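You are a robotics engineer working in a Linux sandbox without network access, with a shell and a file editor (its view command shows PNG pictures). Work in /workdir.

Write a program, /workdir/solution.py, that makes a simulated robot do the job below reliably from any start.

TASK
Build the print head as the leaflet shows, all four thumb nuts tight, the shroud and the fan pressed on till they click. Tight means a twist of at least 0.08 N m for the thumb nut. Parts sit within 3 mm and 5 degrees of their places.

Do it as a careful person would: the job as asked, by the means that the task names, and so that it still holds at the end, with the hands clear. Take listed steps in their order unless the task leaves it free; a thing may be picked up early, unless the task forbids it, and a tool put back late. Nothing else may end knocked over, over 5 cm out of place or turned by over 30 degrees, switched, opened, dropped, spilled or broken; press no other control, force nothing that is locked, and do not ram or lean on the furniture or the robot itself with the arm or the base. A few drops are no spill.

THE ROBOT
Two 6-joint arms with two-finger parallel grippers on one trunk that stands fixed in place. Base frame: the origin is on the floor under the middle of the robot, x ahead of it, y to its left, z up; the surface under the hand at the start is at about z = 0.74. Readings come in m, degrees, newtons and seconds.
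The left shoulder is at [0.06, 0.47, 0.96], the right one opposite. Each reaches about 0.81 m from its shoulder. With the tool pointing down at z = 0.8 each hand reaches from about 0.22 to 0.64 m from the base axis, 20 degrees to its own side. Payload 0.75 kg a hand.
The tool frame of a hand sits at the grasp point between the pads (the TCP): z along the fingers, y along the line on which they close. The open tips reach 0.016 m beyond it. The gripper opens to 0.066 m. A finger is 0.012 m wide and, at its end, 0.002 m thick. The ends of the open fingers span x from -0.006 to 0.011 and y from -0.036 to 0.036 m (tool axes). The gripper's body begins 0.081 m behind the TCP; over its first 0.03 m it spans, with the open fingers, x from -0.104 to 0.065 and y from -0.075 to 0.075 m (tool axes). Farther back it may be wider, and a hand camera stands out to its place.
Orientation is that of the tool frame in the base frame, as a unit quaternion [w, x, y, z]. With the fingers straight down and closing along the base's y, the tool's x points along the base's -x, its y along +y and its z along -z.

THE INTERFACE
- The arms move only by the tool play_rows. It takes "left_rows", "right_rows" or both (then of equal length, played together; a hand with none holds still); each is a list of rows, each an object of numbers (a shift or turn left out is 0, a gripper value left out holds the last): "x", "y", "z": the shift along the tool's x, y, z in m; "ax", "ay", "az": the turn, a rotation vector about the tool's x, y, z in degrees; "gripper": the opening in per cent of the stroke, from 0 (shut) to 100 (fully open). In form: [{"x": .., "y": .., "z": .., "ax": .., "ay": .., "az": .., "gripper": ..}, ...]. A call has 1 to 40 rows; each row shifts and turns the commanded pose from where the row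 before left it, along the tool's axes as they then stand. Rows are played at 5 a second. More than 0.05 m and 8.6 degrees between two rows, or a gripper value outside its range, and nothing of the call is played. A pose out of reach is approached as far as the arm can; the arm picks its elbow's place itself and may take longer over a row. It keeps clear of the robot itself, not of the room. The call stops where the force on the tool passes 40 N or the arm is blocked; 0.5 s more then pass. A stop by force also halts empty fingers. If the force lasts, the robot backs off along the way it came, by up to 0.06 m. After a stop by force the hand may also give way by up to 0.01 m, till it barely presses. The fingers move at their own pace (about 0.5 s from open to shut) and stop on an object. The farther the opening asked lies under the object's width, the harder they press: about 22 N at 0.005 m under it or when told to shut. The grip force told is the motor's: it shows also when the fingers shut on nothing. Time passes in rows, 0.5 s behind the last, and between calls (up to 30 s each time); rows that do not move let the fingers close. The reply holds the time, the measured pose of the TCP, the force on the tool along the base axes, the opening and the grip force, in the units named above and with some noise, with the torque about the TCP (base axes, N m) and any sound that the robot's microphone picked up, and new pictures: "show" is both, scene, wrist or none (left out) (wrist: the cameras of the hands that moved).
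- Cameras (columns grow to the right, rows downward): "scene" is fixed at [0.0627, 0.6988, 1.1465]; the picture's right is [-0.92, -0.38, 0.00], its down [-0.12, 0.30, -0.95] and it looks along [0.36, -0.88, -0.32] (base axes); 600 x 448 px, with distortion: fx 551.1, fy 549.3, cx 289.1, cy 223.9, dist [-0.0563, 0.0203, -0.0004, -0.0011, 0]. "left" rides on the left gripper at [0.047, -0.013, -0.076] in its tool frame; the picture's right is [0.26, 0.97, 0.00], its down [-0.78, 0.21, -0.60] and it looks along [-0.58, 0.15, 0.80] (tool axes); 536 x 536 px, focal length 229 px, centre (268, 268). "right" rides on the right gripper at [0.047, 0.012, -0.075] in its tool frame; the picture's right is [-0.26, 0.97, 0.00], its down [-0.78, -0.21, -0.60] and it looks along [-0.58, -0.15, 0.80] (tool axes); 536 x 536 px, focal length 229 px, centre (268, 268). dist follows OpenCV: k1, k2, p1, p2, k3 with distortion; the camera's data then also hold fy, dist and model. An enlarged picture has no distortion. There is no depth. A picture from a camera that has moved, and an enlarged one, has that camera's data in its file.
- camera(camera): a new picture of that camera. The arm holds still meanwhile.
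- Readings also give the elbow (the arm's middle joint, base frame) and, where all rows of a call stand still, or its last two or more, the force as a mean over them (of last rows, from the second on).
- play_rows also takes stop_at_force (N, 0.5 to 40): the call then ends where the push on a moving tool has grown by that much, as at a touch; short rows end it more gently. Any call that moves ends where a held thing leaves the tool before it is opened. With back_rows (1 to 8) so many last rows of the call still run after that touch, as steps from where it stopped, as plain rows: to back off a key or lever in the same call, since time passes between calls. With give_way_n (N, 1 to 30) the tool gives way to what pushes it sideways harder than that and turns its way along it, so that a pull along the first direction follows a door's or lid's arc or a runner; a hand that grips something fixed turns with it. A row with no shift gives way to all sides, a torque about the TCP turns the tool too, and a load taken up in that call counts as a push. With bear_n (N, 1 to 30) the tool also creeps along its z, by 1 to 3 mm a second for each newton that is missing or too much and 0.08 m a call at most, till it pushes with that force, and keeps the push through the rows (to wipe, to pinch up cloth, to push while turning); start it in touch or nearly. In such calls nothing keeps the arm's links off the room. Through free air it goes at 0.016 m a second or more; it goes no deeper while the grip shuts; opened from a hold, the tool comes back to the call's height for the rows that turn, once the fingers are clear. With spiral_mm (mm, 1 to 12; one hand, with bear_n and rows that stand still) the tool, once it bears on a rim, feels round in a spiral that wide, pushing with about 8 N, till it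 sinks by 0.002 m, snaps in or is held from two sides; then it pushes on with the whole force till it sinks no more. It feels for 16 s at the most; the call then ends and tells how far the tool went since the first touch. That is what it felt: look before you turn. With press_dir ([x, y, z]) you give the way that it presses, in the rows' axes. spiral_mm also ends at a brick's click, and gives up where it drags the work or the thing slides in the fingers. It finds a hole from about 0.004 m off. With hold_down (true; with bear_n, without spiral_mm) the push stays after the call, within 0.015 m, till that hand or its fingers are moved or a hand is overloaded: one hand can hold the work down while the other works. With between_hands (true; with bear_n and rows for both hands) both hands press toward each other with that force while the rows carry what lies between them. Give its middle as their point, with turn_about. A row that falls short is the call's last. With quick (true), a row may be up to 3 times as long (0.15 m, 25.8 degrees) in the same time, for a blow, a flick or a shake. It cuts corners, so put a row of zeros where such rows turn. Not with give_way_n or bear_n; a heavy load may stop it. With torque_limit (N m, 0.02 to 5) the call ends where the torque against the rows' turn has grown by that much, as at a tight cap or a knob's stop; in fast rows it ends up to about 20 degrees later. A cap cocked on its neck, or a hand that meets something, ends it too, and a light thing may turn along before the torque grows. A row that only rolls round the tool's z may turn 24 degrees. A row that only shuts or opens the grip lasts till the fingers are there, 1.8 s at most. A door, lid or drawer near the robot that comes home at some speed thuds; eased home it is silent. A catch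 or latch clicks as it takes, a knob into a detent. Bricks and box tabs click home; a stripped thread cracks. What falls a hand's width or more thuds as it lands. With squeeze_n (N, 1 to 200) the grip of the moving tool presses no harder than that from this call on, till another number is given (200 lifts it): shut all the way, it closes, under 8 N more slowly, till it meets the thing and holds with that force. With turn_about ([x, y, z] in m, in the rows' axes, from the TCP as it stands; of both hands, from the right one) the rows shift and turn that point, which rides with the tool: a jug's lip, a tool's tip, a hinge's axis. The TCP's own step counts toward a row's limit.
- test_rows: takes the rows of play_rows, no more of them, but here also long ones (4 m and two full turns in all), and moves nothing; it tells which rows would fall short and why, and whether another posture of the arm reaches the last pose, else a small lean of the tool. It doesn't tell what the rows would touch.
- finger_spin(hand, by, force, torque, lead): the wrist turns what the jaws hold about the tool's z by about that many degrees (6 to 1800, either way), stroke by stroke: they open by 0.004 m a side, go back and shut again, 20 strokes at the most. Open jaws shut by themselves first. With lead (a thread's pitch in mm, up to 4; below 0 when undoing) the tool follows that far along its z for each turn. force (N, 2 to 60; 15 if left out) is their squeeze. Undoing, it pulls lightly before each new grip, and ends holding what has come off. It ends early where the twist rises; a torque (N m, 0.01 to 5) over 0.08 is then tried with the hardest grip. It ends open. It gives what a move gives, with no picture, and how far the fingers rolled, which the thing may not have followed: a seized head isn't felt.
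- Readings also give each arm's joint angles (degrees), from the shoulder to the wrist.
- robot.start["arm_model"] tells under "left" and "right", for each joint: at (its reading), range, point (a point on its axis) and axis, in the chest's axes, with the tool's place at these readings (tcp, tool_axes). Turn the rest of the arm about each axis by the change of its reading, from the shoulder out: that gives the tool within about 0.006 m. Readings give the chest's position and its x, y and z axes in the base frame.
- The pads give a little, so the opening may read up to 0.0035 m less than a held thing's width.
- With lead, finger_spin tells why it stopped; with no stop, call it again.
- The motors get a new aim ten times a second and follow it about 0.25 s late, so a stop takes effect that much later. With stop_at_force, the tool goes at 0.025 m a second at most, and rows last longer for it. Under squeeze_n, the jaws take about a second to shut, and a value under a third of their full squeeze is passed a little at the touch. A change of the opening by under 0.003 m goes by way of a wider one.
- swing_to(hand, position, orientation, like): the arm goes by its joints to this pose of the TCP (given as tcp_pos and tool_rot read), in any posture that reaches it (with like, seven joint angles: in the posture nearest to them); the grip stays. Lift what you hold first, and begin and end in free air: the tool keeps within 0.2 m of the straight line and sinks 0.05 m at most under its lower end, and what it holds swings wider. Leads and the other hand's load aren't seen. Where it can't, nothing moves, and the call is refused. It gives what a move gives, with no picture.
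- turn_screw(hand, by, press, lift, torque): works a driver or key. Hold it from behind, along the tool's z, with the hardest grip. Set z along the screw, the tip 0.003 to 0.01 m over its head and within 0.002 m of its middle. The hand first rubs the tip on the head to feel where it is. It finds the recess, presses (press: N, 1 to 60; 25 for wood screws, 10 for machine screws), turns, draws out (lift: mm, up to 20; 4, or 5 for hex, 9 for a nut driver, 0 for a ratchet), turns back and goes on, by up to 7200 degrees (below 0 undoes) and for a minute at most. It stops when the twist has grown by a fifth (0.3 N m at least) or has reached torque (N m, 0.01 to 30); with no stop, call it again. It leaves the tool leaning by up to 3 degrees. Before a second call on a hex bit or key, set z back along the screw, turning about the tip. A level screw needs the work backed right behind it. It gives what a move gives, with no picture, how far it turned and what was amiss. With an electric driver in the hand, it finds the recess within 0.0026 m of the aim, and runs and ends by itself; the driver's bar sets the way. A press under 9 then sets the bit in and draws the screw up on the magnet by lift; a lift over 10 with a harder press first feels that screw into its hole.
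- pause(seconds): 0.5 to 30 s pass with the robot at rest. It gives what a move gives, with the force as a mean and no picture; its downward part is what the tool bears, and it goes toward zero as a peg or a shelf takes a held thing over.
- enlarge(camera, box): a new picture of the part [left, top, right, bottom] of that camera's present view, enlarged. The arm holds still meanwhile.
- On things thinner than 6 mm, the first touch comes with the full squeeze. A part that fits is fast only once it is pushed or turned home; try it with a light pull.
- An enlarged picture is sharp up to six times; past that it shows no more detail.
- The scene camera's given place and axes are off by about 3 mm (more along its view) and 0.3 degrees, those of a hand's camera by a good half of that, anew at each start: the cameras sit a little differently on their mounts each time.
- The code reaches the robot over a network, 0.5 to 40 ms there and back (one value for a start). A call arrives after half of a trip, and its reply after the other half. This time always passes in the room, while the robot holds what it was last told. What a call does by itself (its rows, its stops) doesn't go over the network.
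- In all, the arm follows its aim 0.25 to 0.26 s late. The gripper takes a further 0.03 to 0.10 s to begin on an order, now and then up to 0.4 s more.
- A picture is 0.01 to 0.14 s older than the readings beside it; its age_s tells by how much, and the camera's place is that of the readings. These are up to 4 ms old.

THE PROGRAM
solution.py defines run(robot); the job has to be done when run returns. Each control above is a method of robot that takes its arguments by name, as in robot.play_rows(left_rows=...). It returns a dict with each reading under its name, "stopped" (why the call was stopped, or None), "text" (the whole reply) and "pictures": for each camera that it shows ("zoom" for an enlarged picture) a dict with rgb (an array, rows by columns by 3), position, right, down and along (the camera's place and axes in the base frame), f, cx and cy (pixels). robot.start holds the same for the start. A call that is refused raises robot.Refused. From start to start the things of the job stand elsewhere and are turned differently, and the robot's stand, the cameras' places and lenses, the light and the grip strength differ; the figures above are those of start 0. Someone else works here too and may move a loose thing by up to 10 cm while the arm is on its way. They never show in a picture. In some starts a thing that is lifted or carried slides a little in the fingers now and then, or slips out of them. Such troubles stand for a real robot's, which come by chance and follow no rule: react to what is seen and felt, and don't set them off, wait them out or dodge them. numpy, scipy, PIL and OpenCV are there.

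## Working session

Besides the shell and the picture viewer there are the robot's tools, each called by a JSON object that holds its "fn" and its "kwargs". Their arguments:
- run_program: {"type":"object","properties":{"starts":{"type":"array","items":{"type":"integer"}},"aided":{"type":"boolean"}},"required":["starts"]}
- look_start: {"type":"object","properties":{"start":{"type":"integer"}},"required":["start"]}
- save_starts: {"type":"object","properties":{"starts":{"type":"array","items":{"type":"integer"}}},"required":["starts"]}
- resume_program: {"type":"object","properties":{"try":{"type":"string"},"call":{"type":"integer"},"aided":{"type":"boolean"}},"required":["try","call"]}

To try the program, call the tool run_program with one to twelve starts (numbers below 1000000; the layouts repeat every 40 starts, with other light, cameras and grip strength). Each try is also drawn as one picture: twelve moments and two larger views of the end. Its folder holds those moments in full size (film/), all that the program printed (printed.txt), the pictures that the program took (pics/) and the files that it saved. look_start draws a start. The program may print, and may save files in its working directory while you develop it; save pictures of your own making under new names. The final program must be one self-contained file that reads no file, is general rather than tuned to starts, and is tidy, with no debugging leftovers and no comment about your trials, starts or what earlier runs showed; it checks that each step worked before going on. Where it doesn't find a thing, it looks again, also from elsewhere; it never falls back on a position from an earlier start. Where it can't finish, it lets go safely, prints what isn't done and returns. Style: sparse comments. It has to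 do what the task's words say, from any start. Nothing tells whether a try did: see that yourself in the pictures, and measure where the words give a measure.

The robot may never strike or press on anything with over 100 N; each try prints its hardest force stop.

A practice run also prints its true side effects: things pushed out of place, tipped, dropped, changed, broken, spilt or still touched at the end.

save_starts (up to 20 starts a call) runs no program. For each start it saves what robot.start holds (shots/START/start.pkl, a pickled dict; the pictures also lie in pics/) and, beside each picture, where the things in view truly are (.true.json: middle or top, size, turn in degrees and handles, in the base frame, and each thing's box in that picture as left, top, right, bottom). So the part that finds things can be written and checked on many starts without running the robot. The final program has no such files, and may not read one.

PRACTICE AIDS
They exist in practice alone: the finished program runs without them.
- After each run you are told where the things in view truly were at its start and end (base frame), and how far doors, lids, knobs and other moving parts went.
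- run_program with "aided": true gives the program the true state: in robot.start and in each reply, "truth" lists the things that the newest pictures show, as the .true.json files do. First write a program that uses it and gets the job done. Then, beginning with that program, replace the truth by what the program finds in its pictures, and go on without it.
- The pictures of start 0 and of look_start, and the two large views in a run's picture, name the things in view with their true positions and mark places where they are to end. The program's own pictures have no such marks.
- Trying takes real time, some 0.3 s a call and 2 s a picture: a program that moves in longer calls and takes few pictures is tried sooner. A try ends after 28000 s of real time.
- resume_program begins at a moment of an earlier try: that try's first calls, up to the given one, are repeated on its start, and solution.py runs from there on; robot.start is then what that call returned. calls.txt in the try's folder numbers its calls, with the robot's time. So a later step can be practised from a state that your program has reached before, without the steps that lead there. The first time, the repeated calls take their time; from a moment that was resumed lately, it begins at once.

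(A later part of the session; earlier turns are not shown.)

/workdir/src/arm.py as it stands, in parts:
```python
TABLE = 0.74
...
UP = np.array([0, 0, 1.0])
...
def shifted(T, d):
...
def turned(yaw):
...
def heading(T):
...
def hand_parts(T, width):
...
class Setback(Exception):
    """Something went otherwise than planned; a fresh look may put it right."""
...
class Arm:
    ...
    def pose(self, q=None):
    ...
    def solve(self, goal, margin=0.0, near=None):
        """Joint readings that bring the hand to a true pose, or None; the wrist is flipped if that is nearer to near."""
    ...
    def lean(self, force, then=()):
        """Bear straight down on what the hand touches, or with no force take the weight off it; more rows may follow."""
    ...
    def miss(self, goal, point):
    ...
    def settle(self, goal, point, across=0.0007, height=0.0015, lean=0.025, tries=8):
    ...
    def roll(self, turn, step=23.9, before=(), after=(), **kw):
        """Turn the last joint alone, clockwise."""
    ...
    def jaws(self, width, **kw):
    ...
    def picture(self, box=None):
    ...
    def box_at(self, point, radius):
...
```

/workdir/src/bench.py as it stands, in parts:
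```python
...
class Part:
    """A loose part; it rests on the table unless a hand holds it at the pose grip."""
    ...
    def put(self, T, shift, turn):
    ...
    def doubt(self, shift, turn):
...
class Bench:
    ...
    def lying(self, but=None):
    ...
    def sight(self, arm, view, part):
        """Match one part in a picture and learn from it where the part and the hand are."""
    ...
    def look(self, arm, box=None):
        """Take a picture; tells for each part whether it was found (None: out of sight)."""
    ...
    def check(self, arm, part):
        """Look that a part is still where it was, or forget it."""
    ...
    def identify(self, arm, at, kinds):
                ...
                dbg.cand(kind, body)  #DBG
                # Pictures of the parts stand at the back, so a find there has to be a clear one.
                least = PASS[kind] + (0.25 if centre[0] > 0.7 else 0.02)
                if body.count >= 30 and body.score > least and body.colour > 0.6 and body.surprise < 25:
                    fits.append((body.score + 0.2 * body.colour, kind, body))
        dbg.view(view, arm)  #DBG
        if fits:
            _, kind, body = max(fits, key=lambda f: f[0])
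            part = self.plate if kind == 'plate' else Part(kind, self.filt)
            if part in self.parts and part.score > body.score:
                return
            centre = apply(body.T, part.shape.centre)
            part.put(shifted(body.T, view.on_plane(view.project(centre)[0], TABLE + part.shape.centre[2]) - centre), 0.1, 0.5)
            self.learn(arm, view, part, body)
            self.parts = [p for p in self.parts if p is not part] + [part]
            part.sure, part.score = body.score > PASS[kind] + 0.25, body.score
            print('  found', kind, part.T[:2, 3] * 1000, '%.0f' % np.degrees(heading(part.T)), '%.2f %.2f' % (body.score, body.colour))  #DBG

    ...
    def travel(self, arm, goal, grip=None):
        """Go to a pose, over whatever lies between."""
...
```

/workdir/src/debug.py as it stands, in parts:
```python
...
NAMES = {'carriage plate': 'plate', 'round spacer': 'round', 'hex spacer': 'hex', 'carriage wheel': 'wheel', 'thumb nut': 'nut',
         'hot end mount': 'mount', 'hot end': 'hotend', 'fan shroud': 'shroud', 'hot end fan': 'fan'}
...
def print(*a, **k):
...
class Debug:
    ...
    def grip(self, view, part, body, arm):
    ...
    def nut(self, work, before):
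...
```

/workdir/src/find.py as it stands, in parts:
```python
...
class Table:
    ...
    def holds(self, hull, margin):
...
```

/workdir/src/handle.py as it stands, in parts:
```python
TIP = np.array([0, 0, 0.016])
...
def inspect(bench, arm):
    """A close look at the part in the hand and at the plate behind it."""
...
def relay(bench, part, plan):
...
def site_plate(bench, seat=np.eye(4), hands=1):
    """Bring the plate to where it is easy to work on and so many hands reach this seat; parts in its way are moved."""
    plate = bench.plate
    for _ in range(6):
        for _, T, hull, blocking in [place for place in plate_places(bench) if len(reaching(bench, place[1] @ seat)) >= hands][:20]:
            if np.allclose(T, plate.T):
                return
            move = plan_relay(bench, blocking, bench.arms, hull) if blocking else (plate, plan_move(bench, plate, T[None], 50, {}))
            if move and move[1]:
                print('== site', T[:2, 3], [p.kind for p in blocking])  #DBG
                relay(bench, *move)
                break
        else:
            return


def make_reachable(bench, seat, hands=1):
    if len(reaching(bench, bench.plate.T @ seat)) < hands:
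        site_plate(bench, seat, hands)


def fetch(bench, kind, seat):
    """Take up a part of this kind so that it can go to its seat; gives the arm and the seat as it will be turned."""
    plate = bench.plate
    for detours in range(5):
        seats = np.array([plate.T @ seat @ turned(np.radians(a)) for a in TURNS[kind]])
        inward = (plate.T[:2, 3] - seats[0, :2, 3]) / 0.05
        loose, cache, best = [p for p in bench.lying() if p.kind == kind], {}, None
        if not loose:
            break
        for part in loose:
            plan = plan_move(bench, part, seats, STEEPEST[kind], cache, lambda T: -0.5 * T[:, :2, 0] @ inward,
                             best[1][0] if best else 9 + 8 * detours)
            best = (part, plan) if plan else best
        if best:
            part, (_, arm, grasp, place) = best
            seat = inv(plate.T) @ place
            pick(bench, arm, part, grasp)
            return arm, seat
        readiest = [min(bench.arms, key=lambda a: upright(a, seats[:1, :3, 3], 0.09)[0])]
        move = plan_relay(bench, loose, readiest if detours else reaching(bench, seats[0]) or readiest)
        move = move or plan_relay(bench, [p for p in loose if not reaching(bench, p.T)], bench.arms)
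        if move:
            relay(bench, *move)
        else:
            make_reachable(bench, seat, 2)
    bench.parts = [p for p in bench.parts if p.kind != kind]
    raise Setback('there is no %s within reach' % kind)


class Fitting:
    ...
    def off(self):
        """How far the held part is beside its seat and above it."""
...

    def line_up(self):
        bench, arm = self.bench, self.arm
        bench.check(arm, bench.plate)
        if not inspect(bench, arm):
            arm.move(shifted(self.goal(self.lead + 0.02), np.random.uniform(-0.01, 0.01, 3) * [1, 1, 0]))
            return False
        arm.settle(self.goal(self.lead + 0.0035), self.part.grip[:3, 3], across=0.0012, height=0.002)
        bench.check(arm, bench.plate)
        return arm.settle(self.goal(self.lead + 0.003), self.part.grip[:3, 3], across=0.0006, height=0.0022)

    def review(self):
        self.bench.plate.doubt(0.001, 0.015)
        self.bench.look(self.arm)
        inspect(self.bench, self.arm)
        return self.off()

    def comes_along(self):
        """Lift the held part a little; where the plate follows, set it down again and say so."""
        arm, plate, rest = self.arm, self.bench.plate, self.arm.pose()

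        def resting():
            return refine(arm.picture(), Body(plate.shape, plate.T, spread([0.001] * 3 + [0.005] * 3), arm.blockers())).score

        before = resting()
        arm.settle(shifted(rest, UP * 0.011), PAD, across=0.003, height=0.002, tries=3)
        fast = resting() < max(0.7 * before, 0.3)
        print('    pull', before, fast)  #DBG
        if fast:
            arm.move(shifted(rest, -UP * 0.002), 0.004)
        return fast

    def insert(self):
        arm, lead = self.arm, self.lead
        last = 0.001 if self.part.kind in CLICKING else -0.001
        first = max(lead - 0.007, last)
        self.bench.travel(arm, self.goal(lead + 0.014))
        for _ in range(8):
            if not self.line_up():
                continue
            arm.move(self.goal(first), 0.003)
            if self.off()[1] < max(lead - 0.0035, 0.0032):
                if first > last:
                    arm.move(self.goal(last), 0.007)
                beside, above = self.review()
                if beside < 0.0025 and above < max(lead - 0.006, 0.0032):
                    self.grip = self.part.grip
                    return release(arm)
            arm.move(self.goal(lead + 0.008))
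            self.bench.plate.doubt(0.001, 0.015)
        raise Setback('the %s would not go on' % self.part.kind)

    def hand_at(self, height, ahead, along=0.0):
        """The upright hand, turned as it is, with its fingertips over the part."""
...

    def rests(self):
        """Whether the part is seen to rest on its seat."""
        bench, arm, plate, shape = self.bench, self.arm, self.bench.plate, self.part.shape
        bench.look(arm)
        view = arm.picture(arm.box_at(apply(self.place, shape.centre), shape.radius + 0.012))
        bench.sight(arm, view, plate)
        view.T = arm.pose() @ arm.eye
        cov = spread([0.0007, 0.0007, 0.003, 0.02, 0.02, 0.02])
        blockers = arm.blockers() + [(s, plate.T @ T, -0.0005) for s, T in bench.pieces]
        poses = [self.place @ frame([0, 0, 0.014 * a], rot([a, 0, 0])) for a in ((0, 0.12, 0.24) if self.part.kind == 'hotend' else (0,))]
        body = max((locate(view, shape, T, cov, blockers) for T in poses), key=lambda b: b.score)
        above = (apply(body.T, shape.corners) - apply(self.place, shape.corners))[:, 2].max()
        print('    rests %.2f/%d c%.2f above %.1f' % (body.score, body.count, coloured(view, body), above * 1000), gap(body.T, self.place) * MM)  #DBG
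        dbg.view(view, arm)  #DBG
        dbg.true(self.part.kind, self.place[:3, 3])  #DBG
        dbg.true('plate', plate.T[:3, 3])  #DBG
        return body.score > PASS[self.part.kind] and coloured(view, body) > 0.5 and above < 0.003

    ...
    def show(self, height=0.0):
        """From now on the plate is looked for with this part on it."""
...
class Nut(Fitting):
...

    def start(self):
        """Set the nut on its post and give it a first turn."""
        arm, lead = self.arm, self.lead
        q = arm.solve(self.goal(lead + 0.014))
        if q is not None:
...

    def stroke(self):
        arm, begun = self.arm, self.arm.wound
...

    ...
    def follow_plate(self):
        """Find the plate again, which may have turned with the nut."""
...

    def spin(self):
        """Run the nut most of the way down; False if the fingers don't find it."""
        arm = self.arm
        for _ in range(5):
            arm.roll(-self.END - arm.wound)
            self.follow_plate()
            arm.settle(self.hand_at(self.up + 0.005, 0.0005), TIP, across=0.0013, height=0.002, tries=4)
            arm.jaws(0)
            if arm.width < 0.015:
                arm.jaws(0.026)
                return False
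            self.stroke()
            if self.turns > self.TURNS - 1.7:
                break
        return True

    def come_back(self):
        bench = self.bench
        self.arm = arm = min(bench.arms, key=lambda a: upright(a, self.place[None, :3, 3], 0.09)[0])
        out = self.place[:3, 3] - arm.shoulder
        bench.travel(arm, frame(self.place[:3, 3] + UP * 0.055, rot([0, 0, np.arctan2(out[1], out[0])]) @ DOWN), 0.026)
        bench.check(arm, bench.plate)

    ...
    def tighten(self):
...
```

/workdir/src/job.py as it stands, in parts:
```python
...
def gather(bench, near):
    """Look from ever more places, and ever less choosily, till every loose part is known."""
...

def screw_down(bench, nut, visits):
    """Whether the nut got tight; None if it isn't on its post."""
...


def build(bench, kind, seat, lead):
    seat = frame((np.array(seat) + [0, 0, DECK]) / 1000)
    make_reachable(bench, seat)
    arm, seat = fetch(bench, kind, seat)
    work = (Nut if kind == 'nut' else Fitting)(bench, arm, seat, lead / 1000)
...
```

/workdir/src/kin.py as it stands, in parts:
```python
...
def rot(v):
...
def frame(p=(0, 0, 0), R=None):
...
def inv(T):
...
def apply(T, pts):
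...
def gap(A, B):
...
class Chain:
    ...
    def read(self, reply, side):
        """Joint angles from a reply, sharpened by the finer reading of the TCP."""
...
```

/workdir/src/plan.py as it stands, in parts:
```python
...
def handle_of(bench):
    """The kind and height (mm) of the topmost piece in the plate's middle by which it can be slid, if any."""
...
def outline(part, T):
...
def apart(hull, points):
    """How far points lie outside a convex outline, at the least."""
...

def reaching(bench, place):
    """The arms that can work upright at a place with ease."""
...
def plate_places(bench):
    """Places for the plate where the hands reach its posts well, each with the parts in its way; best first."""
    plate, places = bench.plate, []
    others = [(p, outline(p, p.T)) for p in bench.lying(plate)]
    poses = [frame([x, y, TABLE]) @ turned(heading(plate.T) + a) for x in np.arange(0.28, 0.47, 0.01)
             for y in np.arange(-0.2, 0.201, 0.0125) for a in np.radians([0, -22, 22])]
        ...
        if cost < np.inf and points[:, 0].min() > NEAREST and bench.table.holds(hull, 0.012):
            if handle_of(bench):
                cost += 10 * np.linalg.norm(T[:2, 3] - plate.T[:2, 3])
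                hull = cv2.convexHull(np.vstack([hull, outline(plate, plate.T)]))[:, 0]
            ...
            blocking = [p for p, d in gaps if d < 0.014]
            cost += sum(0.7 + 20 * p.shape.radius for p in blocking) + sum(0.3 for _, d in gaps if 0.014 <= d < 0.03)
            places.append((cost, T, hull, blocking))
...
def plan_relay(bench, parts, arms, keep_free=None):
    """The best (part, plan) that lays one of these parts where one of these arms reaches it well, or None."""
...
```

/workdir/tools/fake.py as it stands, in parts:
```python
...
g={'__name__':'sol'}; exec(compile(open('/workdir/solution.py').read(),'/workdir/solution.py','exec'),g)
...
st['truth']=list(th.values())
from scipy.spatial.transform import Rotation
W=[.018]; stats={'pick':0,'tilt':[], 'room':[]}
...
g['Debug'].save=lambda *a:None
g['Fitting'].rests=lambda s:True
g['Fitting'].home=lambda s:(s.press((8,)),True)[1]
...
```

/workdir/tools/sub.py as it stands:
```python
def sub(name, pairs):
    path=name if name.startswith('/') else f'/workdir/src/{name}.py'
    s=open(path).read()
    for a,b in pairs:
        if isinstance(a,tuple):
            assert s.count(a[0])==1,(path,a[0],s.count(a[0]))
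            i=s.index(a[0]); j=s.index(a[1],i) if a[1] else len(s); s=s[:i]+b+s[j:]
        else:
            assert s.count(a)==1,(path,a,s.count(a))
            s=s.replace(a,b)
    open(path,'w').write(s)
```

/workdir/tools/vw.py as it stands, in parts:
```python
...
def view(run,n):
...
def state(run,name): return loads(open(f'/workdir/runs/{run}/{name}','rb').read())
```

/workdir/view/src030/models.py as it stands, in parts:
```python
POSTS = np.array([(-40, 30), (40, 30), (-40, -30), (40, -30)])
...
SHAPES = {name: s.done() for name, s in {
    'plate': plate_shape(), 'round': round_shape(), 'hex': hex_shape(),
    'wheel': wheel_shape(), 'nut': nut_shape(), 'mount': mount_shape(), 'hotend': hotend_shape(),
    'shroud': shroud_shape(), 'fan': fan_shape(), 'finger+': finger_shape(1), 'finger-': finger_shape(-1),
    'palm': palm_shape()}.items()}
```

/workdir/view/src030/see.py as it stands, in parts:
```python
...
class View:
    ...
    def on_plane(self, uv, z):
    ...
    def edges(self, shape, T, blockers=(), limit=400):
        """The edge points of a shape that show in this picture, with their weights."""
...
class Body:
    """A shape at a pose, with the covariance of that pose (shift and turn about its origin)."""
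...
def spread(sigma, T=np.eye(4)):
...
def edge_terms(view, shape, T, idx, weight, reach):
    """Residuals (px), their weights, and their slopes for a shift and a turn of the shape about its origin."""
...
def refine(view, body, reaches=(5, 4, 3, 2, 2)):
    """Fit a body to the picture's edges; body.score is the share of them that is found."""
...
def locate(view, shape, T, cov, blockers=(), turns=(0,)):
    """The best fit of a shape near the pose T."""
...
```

```bash
cd /workdir; cat src/see.py; cat tools/det.py | head -50
```

```text
def woodiness(rgb):
    r, g, b = np.moveaxis(rgb.astype(np.float32) + 1, -1, 0)
    return (r > 60) & (r < 252) & (g / r > 0.66) & (g / r < 0.97) & (b / g > 0.5) & (b / g < 0.88)


class View:
    """One picture, with the camera's pose T in the frame that bodies are given in."""

    def __init__(self, pic, T, wood=None):
        self.rgb, self.T, self.maps = pic['rgb'], T, {}
        self.f, self.c = pic['f'], np.array([pic['cx'], pic['cy']]) - 0.5
        self.size = np.array(self.rgb.shape[1::-1])
        small = self.rgb[::4, ::4]
        mask = woodiness(small)
        if wood is None:
            wood = np.median(small[mask], axis=0) if mask.sum() > 200 else np.array([170.0, 140, 100])
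        level = np.median(small[mask][:, 1]) if mask.sum() > 500 else wood[1]
        self.wood = wood * level / wood[1]
        self.norm = cv2.GaussianBlur(self.rgb.astype(np.float32), (0, 0), 0.7) / self.wood.astype(np.float32)
        self.feature = cv2.transform(self.norm, np.float32([[0.25, 0.3, 0.15], [1.3, -1.3, 0], [0, 0.8, -0.8]]))

    def project(self, pts):
        c = (pts - self.T[:3, 3]) @ self.T[:3, :3]
        return c[..., :2] / np.maximum(c[..., 2:], 1e-4) * self.f + self.c, c

    def ray(self, uv):
        uv = np.asarray(uv, float)
        return np.concatenate([(uv - self.c) / self.f, np.ones(uv.shape[:-1] + (1,))], -1) @ self.T[:3, :3].T

    def on_plane(self, uv, z):
        d = self.ray(uv)
        return self.T[:3, 3] + d * (z - self.T[2, 3]) / d[..., 2:]

    def steep(self, pts):
        d = self.T[:3, 3] - pts
        return np.linalg.norm(d, axis=-1) < 1.8 * d[..., 2]

    def sample(self, image, uv):
        uv = uv.astype(np.float32)
        return cv2.remap(image, uv[..., 0], uv[..., 1], cv2.INTER_LINEAR, borderMode=cv2.BORDER_REPLICATE)

    def open_to(self, pts, blockers, border=3):
        uv, c = self.project(pts)
        ok = (c[:, 2] > 0.02) & (uv > border).all(1) & (uv < self.size - 1 - border).all(1)
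        for shape, T, margin in blockers:
            if ok.any():
                Ti = inv(T)
                ok[ok] = ~shape.hides(apply(Ti, self.T[:3, 3]), apply(Ti, pts[ok]), margin)
        return ok

    def edges(self, shape, T, blockers=(), limit=400):
        """The edge points of a shape that show in this picture, with their weights."""
        eye = apply(inv(T), self.T[:3, 3])
        look = eye - shape.pts
        f1, f2 = (look * shape.n1).sum(1) > 0, (look * shape.n2).sum(1) > 0
        weight = shape.weight * np.where(f1 != f2, 1, shape.sharp * f1)
        idx = np.flatnonzero(weight > 0)
        idx = idx[self.open_to(apply(T, shape.pts[idx]), [(shape, T, -0.00012), *blockers])]
        if len(idx) > limit:
            idx = idx[np.linspace(0, len(idx) - 1, limit).astype(int)]
        return idx, weight[idx]

    def normals(self, shape, T, idx):
        pts = apply(T, shape.pts[idx])
        uv, c = self.project(pts)
        t = self.project(pts + shape.dirs[idx] @ T[:3, :3].T * 1e-4)[0] - uv
        t /= np.linalg.norm(t, axis=1)[:, None] + 1e-12
        return pts, uv, c, np.c_[-t[:, 1], t[:, 0]]

    def nearest_edge(self, uv, n, reach):
        """Offset along each normal to the likeliest edge, and its strength."""
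        k = int(np.ceil(reach)) + 2
        d = np.arange(-k, k + 1)
        line = uv[:, None] + d[None, :, None] * n[:, None]
        side = (n[:, ::-1] * [1, -1])[:, None]
        a, b, c = (self.sample(self.feature, line + s * side) for s in (-1, 0, 1))
        mean = (a + b + c) / 3
        g = np.linalg.norm(mean[:, 2:] - mean[:, :-2], axis=2) / 2
        along = np.linalg.norm(c - a, axis=2)[:, 2:-2] / 2
        mid = g[:, 1:-1]
        peak = (mid >= g[:, :-2]) & (mid > g[:, 2:]) & (mid > along)
        score = peak * mid / (mid + 0.06) * np.exp(-(d[2:-2] / reach) ** 2)
        j, i = score.argmax(1), np.arange(len(uv))
        lo, top, hi = g[i, j], g[i, j + 1], g[i, j + 2]
        shift = np.clip(0.5 * (lo - hi) / np.minimum(lo - 2 * top + hi, -1e-9), -0.5, 0.5)
        return d[2:-2][j] + shift, top * peak[i, j]

    def responses(self, blur):
        if blur in self.maps:
            return self.maps[blur]
        gx, gy = (cv2.Sobel(self.feature, cv2.CV_32F, *d, ksize=3) / 8 for d in ((1, 0), (0, 1)))
        xx, xy, yy = (gx * gx).sum(2), (gx * gy).sum(2), (gy * gy).sum(2)
        total = xx + yy
        strength = total / (total + 0.025 ** 2) / (total + 1e-9)
        maps = []
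        for a in np.arange(8) * np.pi / 8:
            fit = np.maximum((xx - yy) * np.float32(np.cos(2 * a)) + 2 * xy * np.float32(np.sin(2 * a)), 0) * strength
            maps.append(cv2.GaussianBlur(fit, (0, 0), blur))
        self.maps[blur] = np.array(maps)
        return self.maps[blur]


def search(view, shape, poses, reach, blockers=(), blur=1.0):
    """Slide each pose over the picture by up to reach pixels; gives (score, pose index, pixel shift), best first."""
    maps = np.pad(view.responses(blur), ((0, 0), (reach, reach), (reach, reach)))
    found = []
    for k, T in enumerate(poses):
        idx, w = view.edges(shape, T, blockers, 140)
        if len(idx) < 10:
            continue
        _, uv, _, n = view.normals(shape, T, idx)
        bins = np.round(np.arctan2(n[:, 1], n[:, 0]) * 8 / np.pi).astype(int) % 8
        total = np.zeros((2 * reach + 1,) * 2, np.float32)
        for (u, v), b, wi in zip(np.round(uv).astype(int), bins, w):
            total += np.float32(wi) * maps[b, v:v + 2 * reach + 1, u:u + 2 * reach + 1]
        _, best, _, at = cv2.minMaxLoc(total)
        found.append((best / w.sum(), k, np.array(at) - reach))
    return sorted(found, key=lambda f: -f[0])


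class Body:
    """A shape at a pose, with the covariance of that pose (shift and turn about its origin)."""

    def __init__(self, shape, T, cov, blockers=()):
        self.shape, self.T, self.prior, self.blockers = shape, T.copy(), T.copy(), blockers
        self.root = np.linalg.cholesky(cov + 1e-12 * np.eye(6))
        self.score, self.count = 0.0, 0


def spread(sigma, T=np.eye(4)):
    B = np.kron(np.eye(2), T[:3, :3]) * sigma
    return B @ B.T


def edge_terms(view, shape, T, idx, weight, reach):
    """Residuals (px), their weights, and their slopes for a shift and a turn of the shape about its origin."""
    pts, uv, c, n = view.normals(shape, T, idx)
    offset, strength = view.nearest_edge(uv, n, reach)
    g = np.c_[n, -(n * c[:, :2]).sum(1) / c[:, 2]] * view.f / c[:, 2:] @ view.T[:3, :3].T
    w = weight * strength ** 2 / (strength ** 2 + 0.02 ** 2)
    return offset, w, np.c_[g, np.cross(pts - T[:3, 3], g)]


def refine(view, body, reaches=(5, 4, 3, 2, 2)):
    """Fit a body to the picture's edges; body.score is the share of them that is found."""
    for step, reach in enumerate(reaches):
        if step in (0, 2):
            idx, weight = view.edges(body.shape, body.T, body.blockers)
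        body.count = len(idx)
        if len(idx) < 8:
            body.score = 0.0
            return body
        r, w, slopes = edge_terms(view, body.shape, body.T, idx, weight, reach)
        J, pull = slopes @ body.root, np.linalg.solve(body.root, gap(body.prior, body.T))
        x = np.zeros(6)
        for scale in (reach, reach / 2, reach / 3):
            robust = w / (1 + ((r - J @ x) / scale) ** 2) ** 2
            x = np.linalg.solve(J.T @ (J * robust[:, None]) + np.eye(6), J.T @ (robust * r) + pull)
        d = body.root @ x
        body.T = frame(body.T[:3, 3] + d[:3], rot(d[3:]) @ body.T[:3, :3])
        r = r - J @ x
    body.score = float((w * np.exp(-(r / (1 + view.f / 900)) ** 2)).sum() / weight.sum())
    body.info, body.pull = slopes.T @ (slopes * robust[:, None]), slopes.T @ (robust * r)
    body.surprise = float((np.linalg.solve(body.root, gap(body.T, body.prior)) ** 2).sum())
    return body


def locate(view, shape, T, cov, blockers=(), turns=(0,)):
    """The best fit of a shape near the pose T."""
    centre = apply(T, shape.centre)
    uv, c = view.project(centre)
    sway = np.sqrt(np.linalg.eigvalsh(cov[:3, :3])[-1]) * view.f / max(c[2], 0.05)
    starts = [T]
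    if sway > 1.2 or len(turns) > 1:
        poses = [T @ frame(R=rot([0, 0, a])) for a in turns]
        found = search(view, shape, poses, int(np.clip(3 * sway + 2, 4, 60)), blockers, 1 + view.f / 900)
        for _, k, shift in found[:3]:
            starts.append(frame(view.ray(uv + shift) * c[2] + view.T[:3, 3] - centre) @ poses[k])
    fits = []
    for start in starts:
        body = Body(shape, T, cov, blockers)
        body.T = start
        fits.append(refine(view, body))
    return max(fits, key=lambda b: b.score and b.score - 0.003 * b.surprise)

import sys; sys.path.insert(0,'/workdir/tools')
from replay import *
g=load(); globals().update({k:v for k,v in g.items() if k not in('print','__name__')})
def dv(view,arm):
    g['print']('    pic','; '.join(dbg.notes)); dbg.fits,dbg.notes=[],[]
dbg.view=dv
maps=[]
for n in [int(a) for a in sys.argv[1:]] or STARTS:
    r=Replay(n); b=Bench(r); dbg.robot=r; t0=time.time(); left=[]
    g['print']('=== start',n)
    for arm in b.arms:
        views=[]
        for k in range(5):
            r.at(arm,k); g['print']('--',arm.side,k)
            if not k:
                arm.picture(); r.fingers(g,arm)
            view=b.scan(arm); left.append(len(b.missing()))
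            views.append((view,arm.q))
        for view,q in views:
            view.T=arm.pose(q)@arm.eye; b.table.see(view,arm.blockers(arm.pose(q),.002))
    for p in b.lying(): b.table.cover(outline(p,p.T))
    errs=[]
    for t in r.truth:
        kind=NAMES.get(t['name'])
        if kind:
            c=[p for p in b.lying() if p.kind==kind]
            if not c: errs.append((kind,999,0)); continue
            p=min(c,key=lambda p:np.linalg.norm(p.T[:2,3]-t['centre'][:2]))
            per=PERIOD[kind]
            errs.append((kind,round(np.linalg.norm(p.T[:2,3]-t['centre'][:2])*1000),round((np.degrees(heading(p.T))-t['yaw']+per/2)%per-per/2)))
    print(n,'missing',left,b.missing(),len(b.parts),'zooms',r.zooms,'%.0f s'%(time.time()-t0),'median',np.median([e[1] for e in errs]),[e for e in errs if e[1]>np.median([e[1] for e in errs])+4 or abs(e[2])>4])
    b.table.margin(np.zeros((1,3)))
    im=np.dstack([(b.table.depth>0)*200,(b.table.votes>0)*200,b.table.covered*255]).astype(np.uint8)
    maps.append(cv2.resize(im[::-1,::-1],None,fx=.7,fy=.7,interpolation=cv2.INTER_AREA))
    open(f'/workdir/view/bench{n}.pkl','wb').write((setattr(b.arms[0],'robot',None),setattr(b.arms[1],'robot',None),dumps(b))[2])
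while len(maps)%5: maps.append(maps[0]*0)
cv2.imwrite('/workdir/view/a.png',np.vstack([np.hstack(maps[i:i+5]) for i in range(0,len(maps),5)]))
```

```bash
cd /workdir; cat > /tmp/flip.py <<'E'
import sys,glob,re,copy; sys.path.insert(0,'/workdir/tools')
from vw import *
np.set_printoptions(precision=2,suppress=True,linewidth=200)
def lopsided(shape):
    s=copy.copy(shape)
    from scipy.spatial import cKDTree
    d=cKDTree(shape.pts).query(shape.pts*[-1,-1,1])[0]
    s.weight=shape.weight*(d>0.002)
    return s
for kind in ('mount',):
  sh=SHAPES[kind]; lop=lopsided(sh)
  for f in sorted(glob.glob('/workdir/runs/03[67]_*/log.txt')):
    run=f.split('/')[3]; L=open(f).read().split('\n'); out=[]
    for i,l in enumerate(L):
        if l.startswith('== pick') : break
        if l.startswith('  found '+kind):
            n=int(L[i-1].split()[1]); v,m=view(run,n)
            t=[t for t in m['truth'] if NAMES.get(t['name'])==kind]
            xy=np.array(l.split('[')[1].split(']')[0].split(),float)/1000; yaw=np.radians(float(l.split(']')[1].split()[0]))
            if t and np.cos(np.radians(t[0]['yaw'])-yaw)<0: yaw+=np.pi
            r=[]
            for a in (0,np.pi):
                T=frame([*xy,.74],rot([0,0,yaw+a])); 
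                # keep the picture's centre on the part
                c=apply(T,sh.centre); T=shifted(T,v.on_plane(v.size/2,c[2])-c)
                b=locate(v,sh,T,spread([.008,.008,.006,.04,.04,.05]),(),np.arange(-2,3)*.05)
                b2=refine(v,Body(lop,b.T,spread([1e-5]*6)),(2,))
                r+=[b.score,b2.score]
            out.append('%.2f/%.2f  lop %.2f/%.2f'%(r[0],r[2],r[1],r[3]))
    print(kind,run,out)
E
python3 /tmp/flip.py
```

```text
mount 036_start19 ['0.89/0.80  lop 0.83/0.05']
mount 036_start40 ['0.93/0.87  lop 0.84/0.16']
mount 036_start42 ['0.19/0.18  lop 0.10/0.10']
mount 036_start43 ['0.66/0.61  lop 0.44/0.05']
mount 036_start44 ['0.88/0.79  lop 0.83/0.05']
mount 036_start45 ['0.90/0.82  lop 0.78/0.06']
mount 036_start46 ['0.86/0.78  lop 0.82/0.06']
mount 036_start47 ['0.92/0.85  lop 0.85/0.17']
mount 036_start50 ['0.61/0.57  lop 0.49/0.04']
mount 036_start51 ['0.86/0.79  lop 0.77/0.05']
mount 036_start56 ['0.85/0.78  lop 0.74/0.04']
mount 036_start8 ['0.85/0.77  lop 0.79/0.07']
mount 037_start41 ['0.48/0.48  lop 0.23/0.12']
mount 037_start43 ['0.66/0.60  lop 0.45/0.03']
mount 037_start48 ['0.61/0.50  lop 0.76/0.08']
mount 037_start49 ['0.91/0.84  lop 0.81/0.17']
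mount 037_start52 ['0.90/0.82  lop 0.85/0.11']
mount 037_start53 ['0.28/0.26  lop 0.16/0.11']
mount 037_start54 ['0.74/0.67  lop 0.71/0.07']
mount 037_start55 ['0.90/0.83  lop 0.72/0.11']
mount 037_start56 ['0.84/0.76  lop 0.73/0.05']
mount 037_start57 ['0.53/0.82  lop 0.61/0.09']
mount 037_start58 ['0.79/0.74  lop 0.61/0.09']
mount 037_start8 ['0.36/0.32  lop 0.40/0.06', '0.44/0.31  lop 0.62/0.06']
```

```bash
cd /workdir; sed -n 1,60p src/shape.py; python3 - <<'E'
import sys; sys.path.insert(0,'/workdir/tools')
from sub import sub
sub('see',[
("""    body.score = float((w * np.exp(-(r / (1 + view.f / 900)) ** 2)).sum() / weight.sum())
""","""    body.score = matched(view, r, w) / weight.sum()
"""),
("""def refine(view, body""","""def matched(view, residuals, weights):
    return float((weights * np.exp(-(residuals / (1 + view.f / 900)) ** 2)).sum())


def telling(view, shape, T, blockers):
    \"\"\"The share that is found of those edges which the shape doesn't have after a half turn.\"\"\"
    idx, weight = view.edges(shape, T, blockers)
    weight = weight * (cKDTree(shape.pts).query(shape.pts[idx] * [-1, -1, 1])[0] > 0.002)
    return matched(view, *edge_terms(view, shape, T, idx, weight, 2)[:2]) / weight.sum() if weight.any() else 0


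def refine(view, body"""),
])
sub('kin',[("from scipy.spatial.transform","from scipy.spatial import cKDTree\nfrom scipy.spatial.transform")])
sub('bench',[
("""            part = self.plate if kind == 'plate' else Part(kind, self.filt)
""","""            flipped = body.T @ turned(np.pi)
            if kind == 'mount' and telling(view, body.shape, flipped, blockers) > telling(view, body.shape, body.T, blockers):
                body = refine(view, Body(body.shape, flipped, body.root @ body.root.T, blockers))
            part = self.plate if kind == 'plate' else Part(kind, self.filt)
"""),
])
sub('plan',[
("""def reaching(bench""","""def between(a, b):
    return min(apart(a, b).min(), apart(b, a).min())


def reaching(bench"""),
(("    plate, places = bench.plate, []","    poses = [frame([x, y, TABLE])"),
"""    plate, places = bench.plate, []
    others, here = [(p, outline(p, p.T)) for p in bench.lying(plate)], outline(plate, plate.T)
"""),
(("            if handle_of(bench):\n                cost += 10","            cost += sum(0.7"),
"""            gaps = [(p, between(hull, edge)) for p, edge in others]
            blocking = [p for p, d in gaps if d < 0.014]
            if handle_of(bench):
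                cost += 10 * np.linalg.norm(T[:2, 3] - plate.T[:2, 3])
                hull = cv2.convexHull(np.vstack([hull, here]))[:, 0]
                blocking = [p for p, edge in others if p in blocking or between(hull, edge) < min(0.014, between(here, edge) - 0.002)]
"""),
])
sub('handle',[
("""            if np.allclose(T, plate.T):
                return
""","""            if np.allclose(T, plate.T) and not blocking:
                return
"""),
(("def make_reachable(bench","def fetch("),""),
("""        if move:
            relay(bench, *move)
        else:
            make_reachable(bench, seat, 2)
""","""        beside = [p for p in bench.lying(plate) if any(p is not o and between(outline(p, p.T), outline(o, o.T)) < 0.012 for o in loose)]
        move = move or plan_relay(bench, beside, bench.arms)
        if move:
            relay(bench, *move)
        else:
            site_plate(bench, seat, 2 - detours % 2)
"""),
(("    def line_up(self):","    def review(self):"),
'''    def approach(self, height):
        self.bench.travel(self.arm, self.goal(self.lead + height))
        self.bench.check(self.arm, self.bench.plate)

    def snagged(self):
        self.bench.check(self.arm, self.bench.plate)
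        return False

    def line_up(self):
        """Hover just over the seat; tells whether the part is ready to go down."""
        arm = self.arm
        if not inspect(self.bench, arm):
            arm.move(shifted(self.goal(self.lead + 0.02), np.random.uniform(-0.01, 0.01, 3) * [1, 1, 0]))
            return self.snagged()
        point = self.part.grip[:3, 3]
        arm.settle(self.goal(self.lead + 0.0035), point, across=0.0012, height=0.002)
        return self.snagged() or arm.settle(self.goal(self.lead + 0.003), point, across=0.0006, height=0.0022) or self.snagged()

'''),
("""        self.bench.travel(arm, self.goal(lead + 0.014))
        for _ in range(8):
            if not self.line_up():
                continue
            arm.move(self.goal(first), 0.003)
""","""        self.approach(0.014)
        for _ in range(8):
            if not self.line_up():
                continue
            arm.move(self.goal(first), 0.003)
"""),
("""            self.bench.plate.doubt(0.001, 0.015)
        raise Setback('the %s would not go on' % self.part.kind)
""","""            self.bench.plate.doubt(0.001, 0.015)
            self.bench.check(arm, self.bench.plate)
        raise Setback('the %s would not go on' % self.part.kind)
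"""),
(("    def rests(self):","        print('    rests"),
'''    def rests(self, height=0.0):
        """Whether the part is seen to rest on its seat, or that far above it."""
        bench, arm, plate, shape = self.bench, self.arm, self.bench.plate, self.part.shape
        bench.look(arm)
        view = arm.picture(arm.box_at(apply(self.place, shape.centre), shape.radius + 0.012))
        bench.sight(arm, view, plate)
        view.T, place = arm.pose() @ arm.eye, shifted(self.place, UP * height)
        cov = spread([0.0007, 0.0007, 0.003, 0.02, 0.02, 0.02])
        blockers = arm.blockers() + [(s, plate.T @ T, -0.0005) for s, T in bench.pieces]
        poses = [place @ frame([0, 0, 0.014 * a], rot([a, 0, 0])) for a in ((0, 0.12, 0.24) if self.part.kind == 'hotend' else (0,))]
        body = max((locate(view, shape, T, cov, blockers) for T in poses), key=lambda b: b.score)
        above = (apply(body.T, shape.corners) - apply(place, shape.corners))[:, 2].max()
'''),
(("    def start(self):","    def stroke(self):"),
'''    def snagged(self):
        """A nut that dips onto its post may catch the thread; the plate then lifts with it and looks amiss."""
        return not self.bench.look(self.arm)[1][self.bench.plate]

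    def start(self):
        """Set the nut on its post and give it a first turn."""
        bench, arm, lead = self.bench, self.arm, self.lead
        q = arm.solve(self.goal(lead))
        if q is not None:
            self.seat = self.seat @ turned(q[5] * arm.chain.clockwise + np.radians(160))
        self.approach(0.022)
        for _ in range(8):
            if not self.line_up():
                continue
            arm.move(self.goal(lead - 0.005), 0.003)
            arm.lean(4)
            bench.plate.doubt(0.001, 0.015)
            bench.check(arm, bench.plate)
            inspect(bench, arm)
            beside, above = self.off()
            if beside < 0.0014 and above < lead - 0.0013 or self.comes_along():
                arm.held = None
                self.show(self.up)
                return self.stroke()
            bench.check(arm, bench.plate)
        raise Setback('the nut would not start')

'''),
(("    def spin(self):","    def come_back(self):"),
'''    def spin(self):
        """Run the nut most of the way down; False if it isn't on its post."""
        arm = self.arm
        for _ in range(9):
            if self.turns > self.TURNS - 1.7:
                break
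            arm.roll(-self.END - arm.wound)
            self.follow_plate()
            goal = self.hand_at(self.up + 0.005, 0.0005)
            arm.settle(goal, TIP, across=0.0013, height=0.002, tries=6)
            if np.abs(arm.miss(goal, TIP)[:3]).max() > 0.003:
                continue
            arm.jaws(0)
            if arm.width > 0.015:
                self.stroke()
                continue
            arm.move(shifted(goal, UP * 0.025), grip=0.026)
            if not self.rests(self.up):
                return False
        return True

'''),
(("    def review(self):","    def comes_along(self):"),""),
("""                beside, above = self.review()
                if beside < 0.0025""","""                self.bench.plate.doubt(0.001, 0.015)
                self.bench.look(arm)
                inspect(self.bench, arm)
                beside, above = self.off()
                if beside < 0.0025"""),
])
sub('job',[
(("def screw_down(","def build("),
'''def make_room(bench, seat):
    """The plate wanders as it is worked on: find what it has shoved, and site it anew if need be."""
    plate = bench.plate
    hull = outline(plate, plate.T)
    shoved = [p for p in bench.lying(plate) if between(hull, outline(p, p.T)) < 0.003]
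    if shoved:
        print('== shoved', [p.kind for p in shoved])  #DBG
        bench.parts = [p for p in bench.parts if p not in shoved]
        gather(bench, plate.T[:2, 3])
        if plate not in bench.parts:
            raise Setback('the plate is not where it was')
    if shoved or not reaching(bench, plate.T @ seat) or not bench.table.holds(hull, 0.005):
        site_plate(bench, seat)


def screw_down(bench, nut, visits):
    """Whether the nut got tight; None if it isn't on its post."""
    if next(visits):
        make_room(bench, nut.seat)
        nut.come_back()
    return nut.tighten() if nut.spin() else None


'''),
("    make_reachable(bench, seat)\n","    make_room(bench, seat)\n"),
])
E
sed -i "s/^g\['Fitting'\].rests=lambda s:True/g['Fitting'].rests=lambda s,h=0:True/; /review=/d" tools/fake.py; grep -n cKDTree src/{kin,shape,see}.py; python3 tools/build.py dev
```

```text
import cv2
from scipy.spatial import ConvexHull


class Shape:
    """Convex solids (mm) with points along their edges, for matching against pictures."""

    def __init__(self, step=1.5):
        self.step, self.solids, self.rows, self.colours = step, [], [], []

    def line(self, a, b, n1, n2, sharp=True, weight=1.0):
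        length = np.linalg.norm(b - a)
        count = max(1, round(length / self.step))
        for t in (np.arange(count) + 0.5) / count:
            self.rows.append(np.r_[a + t * (b - a), (b - a) / length, n1, n2, sharp, weight, len(self.solids)])

    def solid(self, corners, weight=1.0, inner=1.0):
        corners = np.array(corners, float)
        hull = ConvexHull(corners)
        planes, face = np.unique(hull.equations.round(4) + 0.0, axis=0, return_inverse=True)
        face = face.ravel()
        for i, others in enumerate(hull.neighbors if weight else []):
            for k, j in enumerate(others):
                n1, n2 = planes[face[i], :3], planes[face[j], :3]
                if i < j and n1 @ n2 < 0.9995:
                    a, b = corners[np.delete(hull.simplices[i], k)]
                    self.line(a, b, n1, n2, inner * (n1 @ n2 < 0.85), weight)
        centre = corners.mean(0)
        self.solids.append((planes, centre, np.linalg.norm(corners - centre, axis=1).max(), corners[hull.vertices]))

    def prism(self, outline, z0, z1, **kw):
        self.solid([(x, y, z) for x, y in outline for z in (z0, z1)], **kw)

    def box(self, x0, x1, y0, y1, z0, z1, **kw):
        self.prism([(x0, y0), (x1, y0), (x1, y1), (x0, y1)], z0, z1, **kw)

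    def lathe(self, profile, at=(0, 0), sides=24, axis='z', **kw):
        pts = np.array([(*p, h) for r, h in profile for p in circle(r, at, sides)])
        self.solid(pts if axis == 'z' else pts[:, [0, 2, 1]], **kw)

    def mark(self, outline, z, weight=1.0):
        pts = np.array([(x, y, z) for x, y in outline], float)
        up = np.array([0, 0, 1.0])
        for a, b in zip(pts, np.roll(pts, 1, 0)):
            self.line(a, b, up, up, True, weight)
            for row in self.rows[-max(1, round(np.linalg.norm(b - a) / self.step)):]:
                row[-1] = -1

    def done(self):
        rows = np.array(self.rows)
        for k, (planes, *_) in enumerate(self.solids):
            depth = (rows[:, :3] @ planes[:, :3].T + planes[:, 3]).max(1)
            rows = rows[(depth > 0.05) | (rows[:, -1] == k) | (rows[:, -1] < 0)]
        self.pts, self.dirs, self.n1, self.n2 = rows[:, :3] / 1000, rows[:, 3:6], rows[:, 6:9], rows[:, 9:12]
        self.sharp, self.weight = rows[:, 12], rows[:, 13]
        self.solids = [(p * [1, 1, 1, 0.001], c / 1000, r / 1000, v / 1000) for p, c, r, v in self.solids]
        return self.measured()

    @staticmethod
    def joined(pieces):
src/kin.py:4:from scipy.spatial import cKDTree
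src/see.py:152:    weight = weight * (cKDTree(shape.pts).query(shape.pts[idx] * [-1, -1, 1])[0] > 0.002)
2244 lines
```

```bash
cd /workdir; python3 - <<'E'
import sys; sys.path.insert(0,'/workdir/tools')
from sub import sub
sub('kin',[("from scipy.spatial import cKDTree\n","")])
sub('shape',[("import ConvexHull","import ConvexHull, cKDTree")])
sub('handle',[
("""                self.bench.plate.doubt(0.001, 0.015)
                self.bench.look(arm)
                inspect(self.bench, arm)
                beside, above = self.off()
""","""                beside, above = self.review()
"""),
("""            bench.plate.doubt(0.001, 0.015)
            bench.check(arm, bench.plate)
            inspect(bench, arm)
            beside, above = self.off()
""","""            beside, above = self.review()
"""),
("""                return self.stroke()
            bench.check(arm, bench.plate)
""","""                return self.stroke()
"""),
("""        bench, arm, lead = self.bench, self.arm, self.lead
        q = arm.solve(self.goal(lead))""","""        arm, lead = self.arm, self.lead
        q = arm.solve(self.goal(lead))"""),
("    def comes_along(self):","""    def review(self):
        self.bench.plate.doubt(0.001, 0.015)
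        self.bench.look(self.arm)
        inspect(self.bench, self.arm)
        return self.off()

    def comes_along(self):"""),
])
E
python3 tools/build.py dev; cat > /tmp/w5.py <<'E'
import sys,time; sys.path.insert(0,'/workdir/tools')
from vw import *
np.set_printoptions(precision=3,suppress=True,linewidth=160)
b=state('037_start58','state_0848_hotend.pkl')
h=[p for p in b.lying() if p.kind=='hotend'][0]; h.put(frame([.2775,.2254,.74],rot([0,0,np.radians(-13)])),.001,.01)
print(between(outline(b.plate,b.plate.T),outline(h,h.T)))
seat=frame([0,.003,.033])
def rl(bench,part,plan):
    print('relay',part.kind,part.T[:2,3],plan[3][:2,3],np.degrees(heading(plan[3])),plan[2].tilt); part.put(plan[3],.001,.01)
g['relay']=rl
t=time.time(); site_plate(b,seat); print(time.time()-t)
g['pick']=lambda b,a,p,gr: print('pick',p.kind,a.side,gr.tilt)
fetch(b,'hotend',seat); print(time.time()-t)
v,m=view('037_start49',39)
T=frame([.606,.290,.74],rot([0,0,np.radians(-123)])); sh=SHAPES['mount']; c=apply(T,sh.centre); T=shifted(T,v.on_plane(v.size/2,c[2])-c)
bb=locate(v,sh,T,spread([.008,.008,.006,.04,.04,.05])); print(bb.score,telling(v,sh,bb.T,()),telling(v,sh,bb.T@turned(np.pi),()))
v,m=view('037_start43',235)
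T=m['T']; 
b=state('037_start43',sorted(f for f in os.listdir('/workdir/runs/037_start43') if f.endswith('nut.pkl'))[-1])
for at in POSTS:
    b.plate.put(b.plate.T,.002,.02)
    pl=locate(v,b.plate.shape,b.plate.T,spread([.002,.002,.002,.01,.01,.02]))
    place=pl.T@frame([*(at/1000),.0335+.004])
    body=locate(v,SHAPES['nut'],place,spread([0.0007, 0.0007, 0.003, 0.02, 0.02, 0.02]),[(s,F,.001) for s,F in hand_parts(T@inv(m['eye']),m['width'])])
    print(at,pl.score,body.score,body.count,gap(body.T,place)[:3]*1000)
E
python3 /tmp/w5.py; echo 1 19 8 100 | xargs -P2 -n1 timeout 250 python3 tools/fake.py 2>&1 | grep -v invented
```

```text
2242 lines
0.0005719637343686856
relay plate [0.34  0.208] [0.36 0.2 ] 72.21964651524593 0
4.057753801345825
pick hotend left 0
4.111805200576782
0.8323838281948935 0.17367958367030958 0.7809250547645248
[-40  30] 0.6398021309800053 0.8253317080678123 69 [-0.087  0.065 -3.619]
[40 30] 0.6398021309800053 0.9370864557230999 64 [-0.116 -0.026 -4.041]
[-40 -30] 0.6398021309800053 0.8476029119480665 69 [-0.201  0.12  -3.245]
[ 40 -30] 0.6398021309800053 0.877463739662061 69 [ 0.225 -0.059 -0.938]
19 26 [('round', 20), ('hex', 38), ('wheel', 10), ('wheel', 20), ('wheel', 10), ('wheel', 20), ('nut', 48)] 1 0 ['END clock 844 calls 681 real 22']
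1 23 [('round', 10), ('hex', 10), ('wheel', 10), ('wheel', -30), ('wheel', 10), ('nut', 10), ('nut', 20), ('hotend', 48), ('shroud', 20)] 2 0 ['END clock 813 calls 634 real 25']
8 20 [('plate', 10), ('hex', 20), ('hex', 38), ('wheel', 10), ('nut', 10), ('shroud', 10)] 1 0 ['END clock 789 calls 595 real 21']
100 21 [('plate', 20), ('round', 10), ('wheel', 20), ('nut', 20), ('nut', 30)] 3 1 ['END clock 797 calls 606 real 30']
```

```bash
cd /workdir; python3 tools/build.py dev
```

```text
2242 lines
```

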